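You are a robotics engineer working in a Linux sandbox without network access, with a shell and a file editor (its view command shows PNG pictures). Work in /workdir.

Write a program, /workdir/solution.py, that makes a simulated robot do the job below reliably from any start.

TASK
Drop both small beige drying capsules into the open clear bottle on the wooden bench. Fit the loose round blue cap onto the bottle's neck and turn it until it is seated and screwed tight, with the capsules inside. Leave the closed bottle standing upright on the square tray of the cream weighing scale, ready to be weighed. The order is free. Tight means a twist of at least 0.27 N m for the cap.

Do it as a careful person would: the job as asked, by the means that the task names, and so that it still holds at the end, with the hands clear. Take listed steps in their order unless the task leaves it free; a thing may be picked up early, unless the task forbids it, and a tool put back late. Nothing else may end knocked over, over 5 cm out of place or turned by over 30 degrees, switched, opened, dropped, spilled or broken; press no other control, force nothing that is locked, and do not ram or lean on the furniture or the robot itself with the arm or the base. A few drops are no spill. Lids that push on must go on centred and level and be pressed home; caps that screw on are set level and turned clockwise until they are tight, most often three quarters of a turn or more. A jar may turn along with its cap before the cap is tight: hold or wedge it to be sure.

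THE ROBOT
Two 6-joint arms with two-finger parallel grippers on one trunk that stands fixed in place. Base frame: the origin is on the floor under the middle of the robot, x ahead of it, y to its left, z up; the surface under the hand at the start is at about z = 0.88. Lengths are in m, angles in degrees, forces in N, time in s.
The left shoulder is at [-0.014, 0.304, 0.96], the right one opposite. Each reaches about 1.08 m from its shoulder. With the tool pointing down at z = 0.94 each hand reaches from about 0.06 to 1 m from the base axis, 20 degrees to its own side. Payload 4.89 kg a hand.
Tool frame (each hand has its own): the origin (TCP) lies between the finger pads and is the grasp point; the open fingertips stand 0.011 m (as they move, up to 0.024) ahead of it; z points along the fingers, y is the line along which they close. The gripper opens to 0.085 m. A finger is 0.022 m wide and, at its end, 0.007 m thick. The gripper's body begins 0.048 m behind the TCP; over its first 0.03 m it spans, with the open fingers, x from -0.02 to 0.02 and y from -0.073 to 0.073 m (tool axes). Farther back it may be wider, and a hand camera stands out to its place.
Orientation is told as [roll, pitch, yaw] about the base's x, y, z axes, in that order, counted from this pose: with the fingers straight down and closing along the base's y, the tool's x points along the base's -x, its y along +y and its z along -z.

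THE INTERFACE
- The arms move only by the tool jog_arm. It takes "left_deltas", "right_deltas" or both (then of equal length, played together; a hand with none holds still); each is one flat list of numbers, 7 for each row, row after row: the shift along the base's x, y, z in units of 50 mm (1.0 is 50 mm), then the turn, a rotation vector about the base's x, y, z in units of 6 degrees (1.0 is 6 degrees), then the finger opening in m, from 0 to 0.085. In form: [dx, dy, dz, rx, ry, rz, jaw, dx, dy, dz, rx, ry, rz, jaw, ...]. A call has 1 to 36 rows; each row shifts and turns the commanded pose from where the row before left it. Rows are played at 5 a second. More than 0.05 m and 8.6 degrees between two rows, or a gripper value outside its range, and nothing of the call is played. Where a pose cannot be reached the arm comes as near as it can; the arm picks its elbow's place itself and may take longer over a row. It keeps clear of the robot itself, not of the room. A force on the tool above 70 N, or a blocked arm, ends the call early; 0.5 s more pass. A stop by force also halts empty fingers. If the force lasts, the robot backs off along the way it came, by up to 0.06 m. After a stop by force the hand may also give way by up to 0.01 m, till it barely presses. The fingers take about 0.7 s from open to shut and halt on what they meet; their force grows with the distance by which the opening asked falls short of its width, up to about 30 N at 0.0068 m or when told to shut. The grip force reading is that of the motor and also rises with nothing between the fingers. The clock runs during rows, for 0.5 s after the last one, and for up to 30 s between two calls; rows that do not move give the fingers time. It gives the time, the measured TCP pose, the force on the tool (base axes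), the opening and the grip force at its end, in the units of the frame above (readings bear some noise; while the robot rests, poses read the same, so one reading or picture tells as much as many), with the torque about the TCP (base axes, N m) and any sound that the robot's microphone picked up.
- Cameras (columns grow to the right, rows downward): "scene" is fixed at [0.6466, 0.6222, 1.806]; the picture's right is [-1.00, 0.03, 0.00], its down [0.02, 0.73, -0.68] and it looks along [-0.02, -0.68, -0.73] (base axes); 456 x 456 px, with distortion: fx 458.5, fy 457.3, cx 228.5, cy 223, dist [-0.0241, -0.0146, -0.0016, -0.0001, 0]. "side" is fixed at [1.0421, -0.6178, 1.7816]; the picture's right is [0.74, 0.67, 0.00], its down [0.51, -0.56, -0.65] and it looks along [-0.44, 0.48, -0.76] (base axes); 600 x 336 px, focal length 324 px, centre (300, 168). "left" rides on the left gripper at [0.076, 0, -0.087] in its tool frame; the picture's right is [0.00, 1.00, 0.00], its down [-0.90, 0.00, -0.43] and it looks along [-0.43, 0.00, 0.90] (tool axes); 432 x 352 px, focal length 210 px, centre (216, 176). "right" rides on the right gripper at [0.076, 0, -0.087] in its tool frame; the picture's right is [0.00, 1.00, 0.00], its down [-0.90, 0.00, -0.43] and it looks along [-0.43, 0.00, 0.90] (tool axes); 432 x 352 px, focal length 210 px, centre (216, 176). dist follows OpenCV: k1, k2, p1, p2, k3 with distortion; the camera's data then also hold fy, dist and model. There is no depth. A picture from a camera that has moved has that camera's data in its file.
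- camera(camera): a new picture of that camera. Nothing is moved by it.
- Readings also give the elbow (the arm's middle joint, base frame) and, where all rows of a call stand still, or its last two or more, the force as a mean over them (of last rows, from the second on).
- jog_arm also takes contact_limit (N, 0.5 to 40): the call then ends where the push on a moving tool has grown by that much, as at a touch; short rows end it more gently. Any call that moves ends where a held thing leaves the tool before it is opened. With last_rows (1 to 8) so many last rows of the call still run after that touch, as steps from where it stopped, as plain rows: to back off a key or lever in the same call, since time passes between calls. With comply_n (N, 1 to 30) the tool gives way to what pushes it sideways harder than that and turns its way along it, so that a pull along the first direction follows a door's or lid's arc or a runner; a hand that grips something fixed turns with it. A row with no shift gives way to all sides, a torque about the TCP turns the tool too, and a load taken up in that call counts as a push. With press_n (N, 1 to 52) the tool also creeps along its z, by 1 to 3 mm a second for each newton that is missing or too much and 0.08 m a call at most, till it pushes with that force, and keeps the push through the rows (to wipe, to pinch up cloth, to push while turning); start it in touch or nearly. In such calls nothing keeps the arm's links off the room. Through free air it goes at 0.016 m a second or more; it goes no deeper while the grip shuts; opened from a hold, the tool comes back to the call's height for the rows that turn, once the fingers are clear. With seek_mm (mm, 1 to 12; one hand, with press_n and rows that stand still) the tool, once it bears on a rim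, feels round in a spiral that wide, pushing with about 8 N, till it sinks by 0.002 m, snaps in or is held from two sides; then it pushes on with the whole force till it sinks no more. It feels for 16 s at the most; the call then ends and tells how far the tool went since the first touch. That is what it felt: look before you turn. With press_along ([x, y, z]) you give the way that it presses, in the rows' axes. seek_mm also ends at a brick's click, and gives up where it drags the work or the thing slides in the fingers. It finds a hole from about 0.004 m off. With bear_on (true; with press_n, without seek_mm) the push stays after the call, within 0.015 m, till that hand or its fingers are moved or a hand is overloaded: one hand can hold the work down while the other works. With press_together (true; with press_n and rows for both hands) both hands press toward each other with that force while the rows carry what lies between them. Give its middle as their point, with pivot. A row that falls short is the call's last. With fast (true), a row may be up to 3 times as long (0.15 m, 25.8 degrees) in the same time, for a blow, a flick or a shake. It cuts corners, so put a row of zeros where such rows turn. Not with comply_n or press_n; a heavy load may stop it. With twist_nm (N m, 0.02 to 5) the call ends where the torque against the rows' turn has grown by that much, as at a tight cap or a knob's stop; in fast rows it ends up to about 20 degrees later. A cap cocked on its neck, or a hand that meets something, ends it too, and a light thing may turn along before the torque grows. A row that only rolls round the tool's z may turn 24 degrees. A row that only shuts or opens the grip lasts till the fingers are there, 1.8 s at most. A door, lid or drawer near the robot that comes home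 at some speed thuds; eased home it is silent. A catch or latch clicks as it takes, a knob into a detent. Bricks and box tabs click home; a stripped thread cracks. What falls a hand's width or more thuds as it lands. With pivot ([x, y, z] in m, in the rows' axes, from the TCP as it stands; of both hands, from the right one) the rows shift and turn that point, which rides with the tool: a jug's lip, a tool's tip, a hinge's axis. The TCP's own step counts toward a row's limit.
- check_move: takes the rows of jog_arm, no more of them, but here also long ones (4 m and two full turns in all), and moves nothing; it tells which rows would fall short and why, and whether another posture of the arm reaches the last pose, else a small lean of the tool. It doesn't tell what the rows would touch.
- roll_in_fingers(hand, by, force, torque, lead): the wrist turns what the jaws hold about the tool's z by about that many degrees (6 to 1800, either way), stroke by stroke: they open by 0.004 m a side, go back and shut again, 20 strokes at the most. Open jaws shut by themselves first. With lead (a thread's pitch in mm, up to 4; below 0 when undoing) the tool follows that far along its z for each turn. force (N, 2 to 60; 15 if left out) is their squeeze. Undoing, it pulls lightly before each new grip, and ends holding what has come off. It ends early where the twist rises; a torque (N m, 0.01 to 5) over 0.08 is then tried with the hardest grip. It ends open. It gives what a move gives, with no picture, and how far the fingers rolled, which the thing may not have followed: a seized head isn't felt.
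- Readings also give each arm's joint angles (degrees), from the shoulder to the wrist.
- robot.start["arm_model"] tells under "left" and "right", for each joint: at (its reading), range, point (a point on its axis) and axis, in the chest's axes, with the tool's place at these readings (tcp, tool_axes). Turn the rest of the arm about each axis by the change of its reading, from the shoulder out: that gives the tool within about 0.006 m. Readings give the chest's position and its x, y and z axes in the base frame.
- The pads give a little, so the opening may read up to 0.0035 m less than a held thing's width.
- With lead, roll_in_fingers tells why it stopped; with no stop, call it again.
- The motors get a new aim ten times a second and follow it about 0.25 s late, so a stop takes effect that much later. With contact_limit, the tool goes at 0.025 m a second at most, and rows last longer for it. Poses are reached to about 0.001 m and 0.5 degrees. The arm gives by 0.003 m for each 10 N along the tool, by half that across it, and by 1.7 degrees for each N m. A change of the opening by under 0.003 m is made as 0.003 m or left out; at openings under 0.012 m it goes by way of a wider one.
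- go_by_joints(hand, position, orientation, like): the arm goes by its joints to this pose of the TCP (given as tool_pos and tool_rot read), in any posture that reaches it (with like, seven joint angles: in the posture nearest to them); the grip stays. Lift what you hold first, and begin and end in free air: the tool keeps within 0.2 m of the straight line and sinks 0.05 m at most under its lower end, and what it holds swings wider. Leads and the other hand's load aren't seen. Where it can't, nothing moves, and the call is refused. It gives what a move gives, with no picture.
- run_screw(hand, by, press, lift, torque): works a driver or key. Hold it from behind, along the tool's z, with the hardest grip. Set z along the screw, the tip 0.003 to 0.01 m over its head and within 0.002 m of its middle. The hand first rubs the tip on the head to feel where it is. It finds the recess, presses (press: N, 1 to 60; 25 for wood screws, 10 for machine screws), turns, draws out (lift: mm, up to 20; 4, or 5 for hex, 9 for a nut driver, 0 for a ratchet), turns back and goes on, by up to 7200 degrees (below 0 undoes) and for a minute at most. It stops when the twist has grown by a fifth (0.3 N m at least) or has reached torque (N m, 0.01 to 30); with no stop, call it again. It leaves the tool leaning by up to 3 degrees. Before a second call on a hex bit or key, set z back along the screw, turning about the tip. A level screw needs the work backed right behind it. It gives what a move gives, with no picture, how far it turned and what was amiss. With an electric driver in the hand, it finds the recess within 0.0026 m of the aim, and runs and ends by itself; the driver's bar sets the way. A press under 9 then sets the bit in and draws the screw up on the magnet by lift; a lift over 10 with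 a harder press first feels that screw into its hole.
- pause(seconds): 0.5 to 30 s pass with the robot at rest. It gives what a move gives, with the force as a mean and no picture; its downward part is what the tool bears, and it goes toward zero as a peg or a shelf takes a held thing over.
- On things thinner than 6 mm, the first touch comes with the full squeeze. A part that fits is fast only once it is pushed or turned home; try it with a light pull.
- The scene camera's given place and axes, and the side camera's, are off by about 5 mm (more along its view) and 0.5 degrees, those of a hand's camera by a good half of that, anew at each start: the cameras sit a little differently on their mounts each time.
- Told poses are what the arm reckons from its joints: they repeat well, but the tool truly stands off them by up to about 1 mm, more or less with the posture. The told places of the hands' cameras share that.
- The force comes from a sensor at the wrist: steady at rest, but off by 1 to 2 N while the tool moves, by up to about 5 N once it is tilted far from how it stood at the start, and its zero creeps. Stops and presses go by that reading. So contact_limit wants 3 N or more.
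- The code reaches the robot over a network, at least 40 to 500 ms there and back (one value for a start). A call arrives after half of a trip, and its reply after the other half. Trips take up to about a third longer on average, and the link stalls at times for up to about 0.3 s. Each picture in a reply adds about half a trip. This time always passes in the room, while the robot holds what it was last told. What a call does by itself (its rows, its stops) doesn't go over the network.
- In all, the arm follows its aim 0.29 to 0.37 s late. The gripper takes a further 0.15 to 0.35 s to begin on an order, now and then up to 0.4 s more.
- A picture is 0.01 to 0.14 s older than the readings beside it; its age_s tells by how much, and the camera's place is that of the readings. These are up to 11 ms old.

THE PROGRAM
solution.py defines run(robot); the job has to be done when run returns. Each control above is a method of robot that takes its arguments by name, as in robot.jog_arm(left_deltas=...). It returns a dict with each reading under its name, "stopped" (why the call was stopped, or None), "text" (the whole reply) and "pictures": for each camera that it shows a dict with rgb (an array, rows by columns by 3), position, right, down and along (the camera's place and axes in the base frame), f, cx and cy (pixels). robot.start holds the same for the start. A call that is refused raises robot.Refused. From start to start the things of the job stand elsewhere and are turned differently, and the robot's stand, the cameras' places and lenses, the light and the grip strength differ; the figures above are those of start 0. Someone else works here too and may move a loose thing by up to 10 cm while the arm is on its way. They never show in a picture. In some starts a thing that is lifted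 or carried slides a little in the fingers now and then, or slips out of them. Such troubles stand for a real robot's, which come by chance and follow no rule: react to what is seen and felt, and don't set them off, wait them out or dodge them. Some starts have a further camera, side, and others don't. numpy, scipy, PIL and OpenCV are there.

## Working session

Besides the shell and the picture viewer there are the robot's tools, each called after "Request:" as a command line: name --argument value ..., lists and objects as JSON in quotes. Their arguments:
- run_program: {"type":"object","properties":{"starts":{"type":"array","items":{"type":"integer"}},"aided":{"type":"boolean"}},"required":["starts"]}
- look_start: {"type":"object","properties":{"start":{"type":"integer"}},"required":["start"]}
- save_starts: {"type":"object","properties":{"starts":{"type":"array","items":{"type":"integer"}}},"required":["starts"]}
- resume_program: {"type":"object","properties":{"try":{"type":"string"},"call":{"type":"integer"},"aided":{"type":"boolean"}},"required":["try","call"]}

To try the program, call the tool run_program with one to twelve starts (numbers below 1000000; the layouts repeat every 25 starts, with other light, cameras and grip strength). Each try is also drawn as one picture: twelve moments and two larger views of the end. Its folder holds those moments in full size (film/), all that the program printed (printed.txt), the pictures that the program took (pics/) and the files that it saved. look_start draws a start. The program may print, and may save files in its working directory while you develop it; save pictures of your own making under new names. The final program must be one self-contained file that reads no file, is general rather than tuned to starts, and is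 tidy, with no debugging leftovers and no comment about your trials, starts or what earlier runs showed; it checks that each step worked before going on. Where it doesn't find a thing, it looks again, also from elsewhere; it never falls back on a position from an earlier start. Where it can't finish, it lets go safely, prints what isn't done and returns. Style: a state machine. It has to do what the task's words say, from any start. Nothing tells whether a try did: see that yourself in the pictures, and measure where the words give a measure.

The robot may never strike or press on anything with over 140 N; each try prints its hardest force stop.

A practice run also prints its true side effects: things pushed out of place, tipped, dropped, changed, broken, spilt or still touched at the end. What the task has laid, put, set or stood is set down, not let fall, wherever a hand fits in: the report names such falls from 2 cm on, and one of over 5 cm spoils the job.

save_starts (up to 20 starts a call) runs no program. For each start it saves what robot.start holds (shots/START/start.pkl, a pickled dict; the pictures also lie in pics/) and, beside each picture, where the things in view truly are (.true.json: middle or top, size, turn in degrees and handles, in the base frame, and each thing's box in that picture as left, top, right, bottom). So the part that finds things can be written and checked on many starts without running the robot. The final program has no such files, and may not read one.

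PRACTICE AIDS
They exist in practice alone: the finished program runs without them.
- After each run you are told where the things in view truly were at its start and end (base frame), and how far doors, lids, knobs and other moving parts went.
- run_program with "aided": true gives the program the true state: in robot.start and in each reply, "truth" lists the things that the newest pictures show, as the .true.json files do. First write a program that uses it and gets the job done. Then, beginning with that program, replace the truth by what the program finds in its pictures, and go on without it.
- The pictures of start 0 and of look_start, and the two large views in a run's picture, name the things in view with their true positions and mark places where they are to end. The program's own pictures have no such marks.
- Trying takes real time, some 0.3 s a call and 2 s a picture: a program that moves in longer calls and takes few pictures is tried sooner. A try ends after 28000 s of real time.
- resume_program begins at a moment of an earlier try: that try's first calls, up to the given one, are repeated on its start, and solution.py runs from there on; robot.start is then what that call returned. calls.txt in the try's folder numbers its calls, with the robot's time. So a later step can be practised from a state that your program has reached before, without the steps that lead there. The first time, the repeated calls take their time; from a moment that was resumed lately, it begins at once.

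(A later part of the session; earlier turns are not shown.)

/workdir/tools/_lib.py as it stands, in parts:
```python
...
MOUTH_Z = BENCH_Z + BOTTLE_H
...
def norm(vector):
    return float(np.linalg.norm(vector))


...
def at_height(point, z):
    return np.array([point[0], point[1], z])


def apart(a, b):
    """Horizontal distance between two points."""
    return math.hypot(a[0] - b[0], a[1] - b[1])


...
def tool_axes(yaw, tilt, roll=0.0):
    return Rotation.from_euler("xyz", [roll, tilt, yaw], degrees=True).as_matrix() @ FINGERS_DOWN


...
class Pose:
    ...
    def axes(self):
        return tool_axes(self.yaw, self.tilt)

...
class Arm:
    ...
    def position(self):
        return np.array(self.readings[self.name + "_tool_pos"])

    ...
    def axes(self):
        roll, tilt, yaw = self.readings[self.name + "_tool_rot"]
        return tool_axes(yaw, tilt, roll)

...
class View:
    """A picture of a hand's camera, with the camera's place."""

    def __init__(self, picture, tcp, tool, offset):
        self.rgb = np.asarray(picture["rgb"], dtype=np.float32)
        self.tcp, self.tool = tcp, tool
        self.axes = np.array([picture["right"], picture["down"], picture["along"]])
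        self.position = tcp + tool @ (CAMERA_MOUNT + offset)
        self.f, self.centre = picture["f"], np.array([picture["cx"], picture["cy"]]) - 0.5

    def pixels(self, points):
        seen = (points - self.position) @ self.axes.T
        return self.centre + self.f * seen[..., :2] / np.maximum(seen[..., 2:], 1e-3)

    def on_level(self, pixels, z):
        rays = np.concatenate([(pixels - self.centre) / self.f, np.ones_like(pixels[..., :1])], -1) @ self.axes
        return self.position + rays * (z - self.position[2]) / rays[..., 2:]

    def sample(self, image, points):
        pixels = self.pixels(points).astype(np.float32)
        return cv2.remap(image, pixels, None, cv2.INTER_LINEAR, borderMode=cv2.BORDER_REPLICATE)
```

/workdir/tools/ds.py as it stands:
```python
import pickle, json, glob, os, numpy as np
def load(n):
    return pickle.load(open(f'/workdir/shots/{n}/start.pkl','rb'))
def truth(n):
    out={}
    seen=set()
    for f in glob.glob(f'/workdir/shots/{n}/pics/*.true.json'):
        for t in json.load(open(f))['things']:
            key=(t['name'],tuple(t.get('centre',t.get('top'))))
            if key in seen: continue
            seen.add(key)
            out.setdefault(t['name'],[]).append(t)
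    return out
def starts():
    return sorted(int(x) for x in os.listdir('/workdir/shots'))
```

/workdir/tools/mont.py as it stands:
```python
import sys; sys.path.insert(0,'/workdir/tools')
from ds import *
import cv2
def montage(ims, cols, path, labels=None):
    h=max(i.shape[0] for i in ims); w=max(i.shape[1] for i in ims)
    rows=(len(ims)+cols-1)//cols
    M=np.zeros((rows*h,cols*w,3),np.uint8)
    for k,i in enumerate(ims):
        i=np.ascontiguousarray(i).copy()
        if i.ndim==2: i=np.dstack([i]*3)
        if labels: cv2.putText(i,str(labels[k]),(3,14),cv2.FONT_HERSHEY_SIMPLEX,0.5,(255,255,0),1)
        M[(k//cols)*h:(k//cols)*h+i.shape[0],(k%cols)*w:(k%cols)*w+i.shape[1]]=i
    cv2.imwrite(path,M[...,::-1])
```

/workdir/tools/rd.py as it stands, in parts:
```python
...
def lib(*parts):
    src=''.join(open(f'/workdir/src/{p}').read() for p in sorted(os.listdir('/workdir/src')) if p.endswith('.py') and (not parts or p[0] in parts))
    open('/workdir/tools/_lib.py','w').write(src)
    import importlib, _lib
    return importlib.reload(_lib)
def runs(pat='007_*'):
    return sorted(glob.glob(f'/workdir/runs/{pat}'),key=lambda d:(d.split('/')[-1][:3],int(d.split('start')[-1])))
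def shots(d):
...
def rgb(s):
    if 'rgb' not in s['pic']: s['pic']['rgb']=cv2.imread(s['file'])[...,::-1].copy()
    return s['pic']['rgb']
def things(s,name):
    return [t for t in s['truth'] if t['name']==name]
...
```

View /workdir/view/a.png

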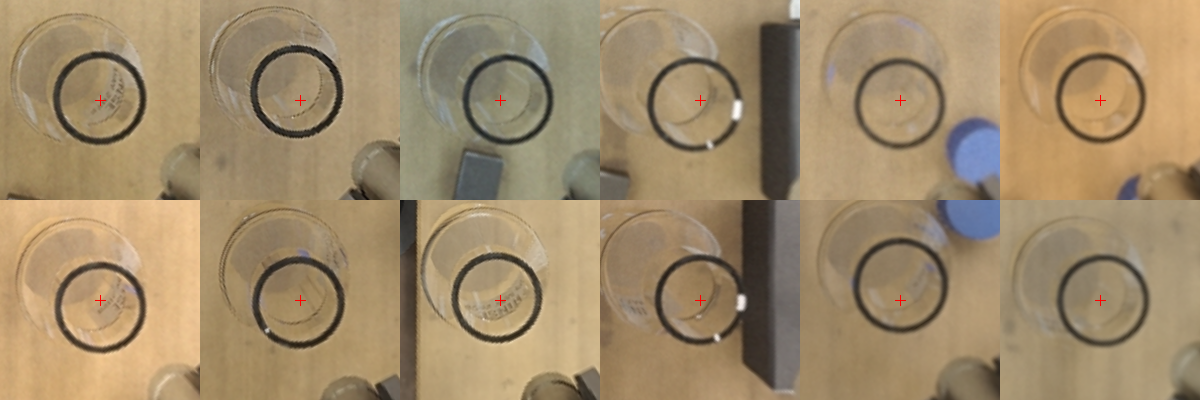

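```bash
cd /workdir && cat > src/c_vision.py <<'E'


# ---------------------------------------------------------------- seeing

CAMERA_MOUNT = np.array([0.076, 0.0, -0.087])
OPEN_ROWS = 195         # below this row the fingers may stand in the picture
RING_R = 0.0172         # the bottle's mouth shows as a dark ring of this radius


class View:
    """A picture of a hand's camera, with the camera's place."""

    def __init__(self, picture, tcp, tool, offset):
        self.rgb = np.asarray(picture["rgb"], dtype=np.float32)
        self.light = np.log(self.rgb @ np.float32([0.3, 0.5, 0.2]) + 10)
        self.tcp, self.tool = tcp, tool
        self.axes = np.array([picture["right"], picture["down"], picture["along"]])
        self.position = tcp + tool @ (CAMERA_MOUNT + offset)
        self.f, self.centre = picture["f"], np.array([picture["cx"], picture["cy"]]) - 0.5

    def pixels(self, points):
        seen = (points - self.position) @ self.axes.T
        return self.centre + self.f * seen[..., :2] / np.maximum(seen[..., 2:], 1e-3)

    def on_level(self, pixels, z):
        rays = np.concatenate([(pixels - self.centre) / self.f, np.ones_like(pixels[..., :1])], -1) @ self.axes
        return self.position + rays * (z - self.position[2]) / rays[..., 2:]

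    def sample(self, image, points):
        pixels = self.pixels(points).astype(np.float32)
        return cv2.remap(image, pixels, None, cv2.INTER_LINEAR, borderMode=cv2.BORDER_REPLICATE)

    def shows(self, points, margin=2):
        """Which points lie in the part of the picture that the hand leaves free."""
        column, row = np.moveaxis(self.pixels(points), -1, 0)
        inside = (column > margin) & (column < self.rgb.shape[1] - 1 - margin) & (row > margin)
        return inside & (row < OPEN_ROWS - margin)


def level_grid(low, high, z, step):
    x, y = np.meshgrid(np.arange(low[0], high[0], step), np.arange(low[1], high[1], step), indexing="ij")
    return np.dstack([x, y, np.full_like(x, z)])


def spokes(centre, radii, count):
    """Points on level circles round a centre, one row for each direction."""
    angles = np.arange(count) * 2 * np.pi / count
    directions = np.c_[np.cos(angles), np.sin(angles), np.zeros(count)]
    return centre + directions[:, None, :] * np.asarray(radii)[None, :, None]


def round_about(image, radius, count):
    """The image as seen from each pixel at some places on a circle round it."""
    reach = math.ceil(radius)
    padded = cv2.copyMakeBorder(image, reach, reach, reach, reach, cv2.BORDER_REPLICATE)
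    offsets = np.rint(spokes(np.zeros(3), [radius], count)[:, 0, :2]).astype(int) + reach
    return np.array([padded[i:i + image.shape[0], j:j + image.shape[1]] for i, j in offsets])


def peaks(score, floor, spacing, most):
    """Indices of the highest separate peaks of a map."""
    score, found = np.array(score, dtype=np.float32), []
    while len(found) < most and score.max() > floor:
        i, j = np.unravel_index(score.argmax(), score.shape)
        found.append((i, j))
        cv2.circle(score, (int(j), int(i)), int(spacing), float(floor), -1)
    return found


def summit(profiles, places):
    """Where each row of profiles is highest, finer than its steps, and how high."""
    top = np.clip(profiles.argmax(axis=1), 1, len(places) - 2)
    before, at, after = (profiles[np.arange(len(top)), top + k] for k in (-1, 0, 1))
    nudge = np.clip(0.5 * (after - before) / np.maximum(2 * at - before - after, 1e-9), -1, 1)
    return places[top] + nudge * (places[1] - places[0]), at


def fit_circle(points, centre, radius, slack):
    """The level circle through most of the points, and how far each lies off it."""
    def misses(circle):
        return np.linalg.norm(points[:, :2] - circle[:2], axis=1) - circle[2]

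    circle = least_squares(misses, [centre[0], centre[1], radius], loss="cauchy", f_scale=slack, x_scale=0.01).x
    return at_height(circle, centre[2]), circle[2], np.abs(misses(circle))


@dataclass
class Circle:
    """A round thing's top as one picture shows it."""

    at: np.ndarray
    radius: float
    quality: float
    view: View


def trace_ring(view, centre):
    """Follows a thin dark ring; its quality is the share of it that is there."""
    radius, step = RING_R, 0.00025
    pixel = norm(centre - view.position) / view.f
    flank = round((0.0016 + 1.6 * pixel) / step)
    for reach in (16, 8):
        radii = radius + step * np.arange(-reach - flank, reach + flank + 1)
        profiles = cv2.GaussianBlur(view.sample(view.light, spokes(centre, radii, 64)), (0, 0), 2.5, sigmaY=0.5)
        inner, middle, outer = profiles[:, :-2 * flank], profiles[:, flank:-flank], profiles[:, 2 * flank:]
        found, _ = summit((inner + outer) / 2 - middle, radii[flank:-flank])
        depth = (np.minimum(inner, outer) - middle).max(axis=1)
        dark = depth > max(0.08, 0.35 * np.median(depth))
        if dark.sum() < 16:
            return None
        points = centre + (spokes(centre, [1.0], 64)[:, 0] - centre) * found[:, None]
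        centre, radius, off = fit_circle(points[dark], centre, radius, 0.25 * pixel)
    return Circle(centre, radius, np.sum(off < 0.5 * pixel) / 64, view)


def see_mouths(view, low, high):
    """Rings that may be the bottle's mouth within a stretch of the bench, the best first."""
    step = 0.0015
    grid = level_grid(np.subtract(low, 0.03), np.add(high, 0.03), MOUTH_Z, step)
    light = view.sample(view.light, grid)
    dark = cv2.morphologyEx(light, cv2.MORPH_BLACKHAT, cv2.getStructuringElement(cv2.MORPH_ELLIPSE, (7, 7)))
    dark = cv2.dilate(dark * view.shows(grid), np.ones((2, 2)))
    score = np.sort(round_about(dark, RING_R / step, 24), axis=0)[4:14].mean(axis=0)
    score -= round_about(dark, 0.6 * RING_R / step, 8).mean(axis=0)
    rings = [trace_ring(view, grid[peak]) for peak in peaks(score, 0.04, 8, 6)]
    rings = [ring for ring in rings if ring and abs(ring.radius / RING_R - 1) < 0.1 and ring.quality > 0.3]
    return sorted(rings, key=lambda ring: -ring.quality)
E
cat > tools/vw.py <<'E'
from rd import *
S=lib()
def view(s,off=np.zeros(3)):
    rgb(s); h=s['cam']; r,t,y=s['rd'][h+'_tool_rot']
    return S.View(s['pic'],np.array(s['rd'][h+'_tool_pos']),S.tool_axes(y,t,r),off)
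def track(ss):
    """carry the last known truth along"""
    known={}
    for s in ss:
        for n in ('sample bottle','cap','counting scale dish'):
            t=things(s,n)
            if t: known[n]=t[0]
        s['known']=dict(known)
    return ss
def everything(pat='007_*'):
    return [s for d in runs(pat) for s in track(shots(d)) if s['cam'] in('left','right')]
E
cat > /tmp/t2.py <<'E'
import sys,time; sys.path.insert(0,'/workdir/tools')
from vw import *
import collections
res=collections.defaultdict(list); fp=[]
t0=time.time();n=0
for s in everything():
    if s['tag'] not in('start','survey','bottle look','capsule look','calib','mouth look','after drop','watch','held','neck look','cap look','tray'): continue
    if s['cam']=='right' and s['tag']=='held': continue
    if 'sample bottle' not in s['known']: continue
    v=view(s); b=S.at_height(s['known']['sample bottle']['centre'],1.016)
    rs=S.see_mouths(v,(0.2,-0.4),(0.85,0.35)); n+=1
    vis=v.shows(S.spokes(b,[0.019],8)).all()
    ang=np.degrees(np.arctan2(S.apart(b,v.position),v.position[2]-1.016))
    good=[r for r in rs if S.apart(r.at,b)<0.015]
    for r in rs:
        if S.apart(r.at,b)>=0.015: fp.append((round(r.quality,2),s['name'],s['tag'],r.at.round(3),round(r.radius,4)))
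    if vis: res[s['tag']].append((s['name'],round(ang),round(good[0].quality,2) if good else 0, round(good[0].radius*1000,1) if good else 0))
print((time.time()-t0)/n)
for k,v in res.items():
    q=np.array([x[2] for x in v]); r=np.array([x[3] for x in v if x[3]])
    print(k,len(v),'q',np.percentile(q,[0,10,50]).round(2),'r',r.mean().round(2),r.std().round(2),[x[:3] for x in v if x[2]<0.7])
for f in sorted(fp,key=lambda f:-f[0])[:20]: print(f)
E
python3 /tmp/t2.py
```

```text
0.0771125010198744
survey 12 q [0.7  0.76 0.94] r 17.01 0.21 []
bottle look 12 q [0.62 0.77 1.  ] r 17.1 0.27 [('21:018_r', 32, np.float64(0.62))]
mouth look 24 q [0.77 0.84 1.  ] r 17.11 0.32 []
after drop 24 q [0.92 0.94 1.  ] r 17.09 0.27 []
watch 22 q [0.94 0.94 0.98] r 17.02 0.38 []
held 11 q [0.94 0.94 0.97] r 17.02 0.38 []
neck look 10 q [0.94 0.95 0.98] r 17.0 0.48 []
start 11 q [0.84 0.86 0.92] r 17.03 0.24 []
cap look 4 q [0.72 0.72 0.8 ] r 17.05 0.56 []
calib 3 q [0.7  0.73 0.83] r 16.73 0.48 []
capsule look 1 q [0.94 0.94 0.94] r 16.9 0.0 []
(np.float64(0.47), '6:002_l', 'survey', array([0.38 , 0.155, 1.016]), np.float64(0.0159))
(np.float64(0.45), '16:007_l', 'survey', array([0.485, 0.099, 1.016]), np.float64(0.0189))
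(np.float64(0.45), '18:000_l', 'start', array([0.43 , 0.149, 1.016]), np.float64(0.0179))
(np.float64(0.44), '22:007_l', 'survey', array([0.484, 0.126, 1.016]), np.float64(0.0186))
(np.float64(0.41), '18:002_l', 'survey', array([0.414, 0.162, 1.016]), np.float64(0.0162))
(np.float64(0.39), '5:000_l', 'start', array([0.573, 0.077, 1.016]), np.float64(0.0173))
(np.float64(0.38), '3:017_r', 'bottle look', array([0.414, 0.096, 1.016]), np.float64(0.0156))
(np.float64(0.38), '6:091_l', 'cap look', array([0.363, 0.052, 1.016]), np.float64(0.0189))
(np.float64(0.38), '18:000_r', 'start', array([0.431, 0.081, 1.016]), np.float64(0.0173))
(np.float64(0.38), '19:002_l', 'survey', array([0.417, 0.155, 1.016]), np.float64(0.0165))
(np.float64(0.36), '22:095_l', 'cap look', array([0.374, 0.086, 1.016]), np.float64(0.0157))
(np.float64(0.34), '1:013_r', 'tray', array([ 0.83 , -0.366,  1.016]), np.float64(0.0172))
(np.float64(0.34), '2:013_r', 'tray', array([ 0.813, -0.428,  1.016]), np.float64(0.0186))
(np.float64(0.34), '2:061_r', 'mouth look', array([ 0.635, -0.056,  1.016]), np.float64(0.0168))
(np.float64(0.34), '6:013_r', 'tray', array([ 0.761, -0.357,  1.016]), np.float64(0.016))
(np.float64(0.34), '19:098_l', 'cap look', array([0.453, 0.149, 1.016]), np.float64(0.0157))
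(np.float64(0.34), '22:100_l', 'calib', array([0.386, 0.088, 1.016]), np.float64(0.0188))
(np.float64(0.33), '1:009_r', 'survey', array([0.644, 0.054, 1.016]), np.float64(0.0176))
(np.float64(0.33), '2:000_r', 'start', array([0.43 , 0.179, 1.016]), np.float64(0.0167))
(np.float64(0.33), '3:077_l', 'watch', array([4.040e-01, 1.000e-03, 1.016e+00]), np.float64(0.0164))
```

```bash
cd /workdir && cat > /tmp/t3.py <<'E'
import sys,time; sys.path.insert(0,'/workdir/tools')
from rd import *
for d in runs():
    log=pickle.load(open(d+'/rec.pkl','rb')); last={}; t=0; caps=[]
    out=[]
    for e in log:
        t=e['rep'].get('time_s',t)
        for th in e['rep'].get('truth',[]) or []:
            n=th['name']; c=np.array(th.get('centre',th.get('top')))
            if n in('sample bottle','cap'):
                if n in last and np.linalg.norm((c-last[n])[:2])>0.004 and (c[2]<0.96 if n!='cap' else c[2]<0.9): out.append((t,e['tag'],n,last[n],c))
                last[n]=c
            if n=='desiccant capsule' and c[2]<0.9 and 'sample bottle' in last and np.linalg.norm((c-last['sample bottle'])[:2])>0.035:
                if all(np.linalg.norm(c-o)>0.004 for o in caps): caps.append(c); out.append((t,e['tag'],'capsule',c.tolist()))
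    print(d[-7:],out)
E
python3 /tmp/t3.py; python3 - <<'E'
import sys; sys.path.insert(0,'/workdir/tools')
from ds import *
for n in (1,2,3,4,5,6,16,18,19,21,22,23):
    t=truth(n); print(n,[c['centre'][:2] for c in t.get('desiccant capsule',[])], t['sample bottle'][0]['centre'][:2], t['cap'][0]['centre'][:2])
E
```

```text
_start1 [(0.0, '', 'capsule', [0.455, 0.049, 0.895]), (1.8, '', 'capsule', [0.316, -0.34, 0.895])]
_start2 [(0.0, '', 'capsule', [0.457, 0.037, 0.895]), (1.9, '', 'capsule', [0.37, -0.316, 0.895])]
_start3 [(0.0, '', 'capsule', [0.413, -0.122, 0.895]), (1.8, '', 'capsule', [0.261, -0.155, 0.895]), (154.6, 'carry cap', 'cap', array([0.376, 0.14 , 0.893]), array([0.459, 0.085, 0.894])), (154.6, 'carry cap', 'cap', array([0.459, 0.085, 0.894]), array([0.454, 0.094, 0.893]))]
_start4 [(0.0, '', 'capsule', [0.396, -0.126, 0.895]), (1.9, '', 'capsule', [0.478, 0.121, 0.895])]
_start5 [(0.0, '', 'capsule', [0.494, 0.033, 0.895]), (2.1, '', 'capsule', [0.455, -0.267, 0.895])]
_start6 [(0.0, '', 'capsule', [0.314, 0.14, 0.895]), (1.7, '', 'capsule', [0.278, -0.373, 0.895])]
start16 [(0.0, '', 'capsule', [0.438, -0.304, 0.895]), (1.9, '', 'capsule', [0.398, -0.289, 0.895])]
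start18 [(0.0, '', 'capsule', [0.604, 0.107, 0.895]), (1.8, '', 'capsule', [0.303, -0.351, 0.895])]
start19 [(0.0, '', 'capsule', [0.389, -0.271, 0.895]), (1.9, '', 'capsule', [0.446, 0.055, 0.895])]
start21 [(0.0, '', 'capsule', [0.517, 0.127, 0.895]), (1.9, '', 'capsule', [0.293, -0.091, 0.895])]
start22 [(0.0, '', 'capsule', [0.513, 0.009, 0.895]), (1.8, '', 'capsule', [0.564, 0.005, 0.895])]
start23 [(0.0, '', 'capsule', [0.328, -0.033, 0.895]), (2.5, '', 'capsule', [0.383, -0.367, 0.895])]
1 [[0.316, -0.34], [0.455, 0.049]] [0.657, 0.078] [0.461, 0.19]
2 [[0.37, -0.316], [0.457, 0.037]] [0.525, 0.034] [0.404, 0.19]
3 [[0.261, -0.155], [0.413, -0.122]] [0.537, 0.059] [0.376, 0.14]
4 [[0.478, 0.121], [0.396, -0.126]] [0.734, 0.082] [0.546, 0.19]
5 [[0.455, -0.267], [0.494, 0.033]] [0.366, 0.167] [0.444, 0.24]
6 [[0.278, -0.373], [0.314, 0.14]] [0.37, 0.018] [0.43, 0.134]
16 [[0.398, -0.289], [0.438, -0.304]] [0.398, -0.049] [0.48, 0.074]
18 [[0.303, -0.351], [0.604, 0.107]] [0.349, 0.155] [0.48, 0.147]Traceback (most recent call last):
  File "<stdin>", line 4, in <module>
KeyError: 'cap'
```

```bash
cd /workdir && cat > /tmp/t4.py <<'E'
import sys,time; sys.path.insert(0,'/workdir/tools')
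from vw import *
rows=[];ims=[];ls=[]
for s in everything():
    if s['tag'] not in('start','survey','capsule look','calib','capsule near'): continue
    v=None
    for t in things(s,'desiccant capsule'):
        c=S.at_height(t['centre'],0.91)
        if t['centre'][2]>0.9 or 'sample bottle' not in s['known'] or S.apart(c,s['known']['sample bottle']['centre'])<0.04: continue
        v=v or view(s)
        if not v.shows(c,6): continue
        G=S.level_grid(c[:2]-0.05,c[:2]+0.05,0.91,0.001)
        im=v.sample(v.rgb,G); lg=np.log(im+5)
        wood=np.median(lg.reshape(-1,3),axis=0)
        d=lg-wood
        ch=cv2.GaussianBlur(d[...,2]-d[...,0],(0,0),4)[40:60,40:60]
        i,j=np.unravel_index(ch.argmax(),ch.shape); i+=40;j+=40
        m=d[i-4:i+5,j-4:j+5].reshape(-1,3).mean(0)
        rows.append((s['tag'],s['name'],m.mean(),m[2]-m[0],m[1]-m[0],wood[2]-wood[0],wood[1]-wood[0],np.exp(wood[0])))
        if s['tag'] in('survey','start'): ims.append(im.clip(0,255).astype(np.uint8)); ls.append(s['name'])
import collections
for tag in ('start','survey','capsule look','calib','capsule near'):
    a=np.array([r[2:] for r in rows if r[0]==tag]); print(tag,len(a))
    for k,n in enumerate(('dL','dBR','dGR','wBR','wGR','R')): print('   ',n,np.percentile(a[:,k],[0,5,50,95,100]).round(3))
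    print('    ratio',np.percentile(a[:,1]/-a[:,3],[0,5,50,95,100]).round(2), np.percentile(a[:,2]/a[:,1],[0,5,50,95,100]).round(2))
montage(ims[:64],16,'/workdir/view/a.png',ls)
E
python3 /tmp/t4.py
```

```text
start 38
    dL [-0.952  0.207  0.234  0.297  0.301]
    dBR [0.165 0.17  0.199 0.282 0.304]
    dGR [0.066 0.068 0.075 0.142 0.164]
    wBR [-0.65  -0.508 -0.386 -0.239 -0.063]
    wGR [-0.233 -0.192 -0.135 -0.056 -0.015]
    R [111.674 148.727 180.76  226.97  244.51 ]
    ratio [0.36 0.43 0.51 0.79 4.79] [0.34 0.36 0.39 0.49 0.58]
survey 45
    dL [-0.572  0.17   0.243  0.31   0.352]
    dBR [0.159 0.161 0.195 0.309 0.325]
    dGR [0.066 0.067 0.075 0.103 0.161]
    wBR [-0.532 -0.485 -0.386 -0.249 -0.177]
    wGR [-0.207 -0.177 -0.134 -0.063 -0.012]
    R [124.    152.268 181.72  213.61  258.697]
    ratio [0.34 0.43 0.51 0.77 1.64] [0.33 0.34 0.39 0.45 0.49]
capsule look 26
    dL [0.161 0.181 0.217 0.287 0.302]
    dBR [0.16  0.162 0.194 0.296 0.304]
    dGR [0.063 0.067 0.077 0.162 0.177]
    wBR [-0.596 -0.53  -0.389 -0.209 -0.16 ]
    wGR [-0.222 -0.202 -0.135 -0.033 -0.008]
    R [134.    152.721 182.899 252.904 258.343]
    ratio [0.35 0.38 0.5  1.13 1.28] [0.36 0.38 0.4  0.54 0.59]
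calib 46
    dL [-0.932  0.189  0.222  0.277  0.324]
    dBR [0.167 0.172 0.202 0.296 0.38 ]
    dGR [0.066 0.069 0.079 0.163 0.174]
    wBR [-0.568 -0.527 -0.394 -0.168 -0.143]
    wGR [-0.214 -0.202 -0.139 -0.009 -0.007]
    R [127.883 148.447 185.892 244.098 247.   ]
    ratio [0.34 0.44 0.52 1.28 2.65] [0.33 0.35 0.4  0.56 0.58]
capsule near 14
    dL [0.039 0.048 0.192 0.241 0.242]
    dBR [0.141 0.151 0.189 0.232 0.237]
    dGR [0.06  0.065 0.078 0.089 0.095]
    wBR [-0.492 -0.486 -0.399 -0.278 -0.176]
    wGR [-0.19  -0.178 -0.137 -0.079 -0.009]
    R [138.979 149.363 171.878 211.836 235.095]
    ratio [0.38 0.4  0.47 0.78 1.19] [0.36 0.37 0.4  0.43 0.43]
```

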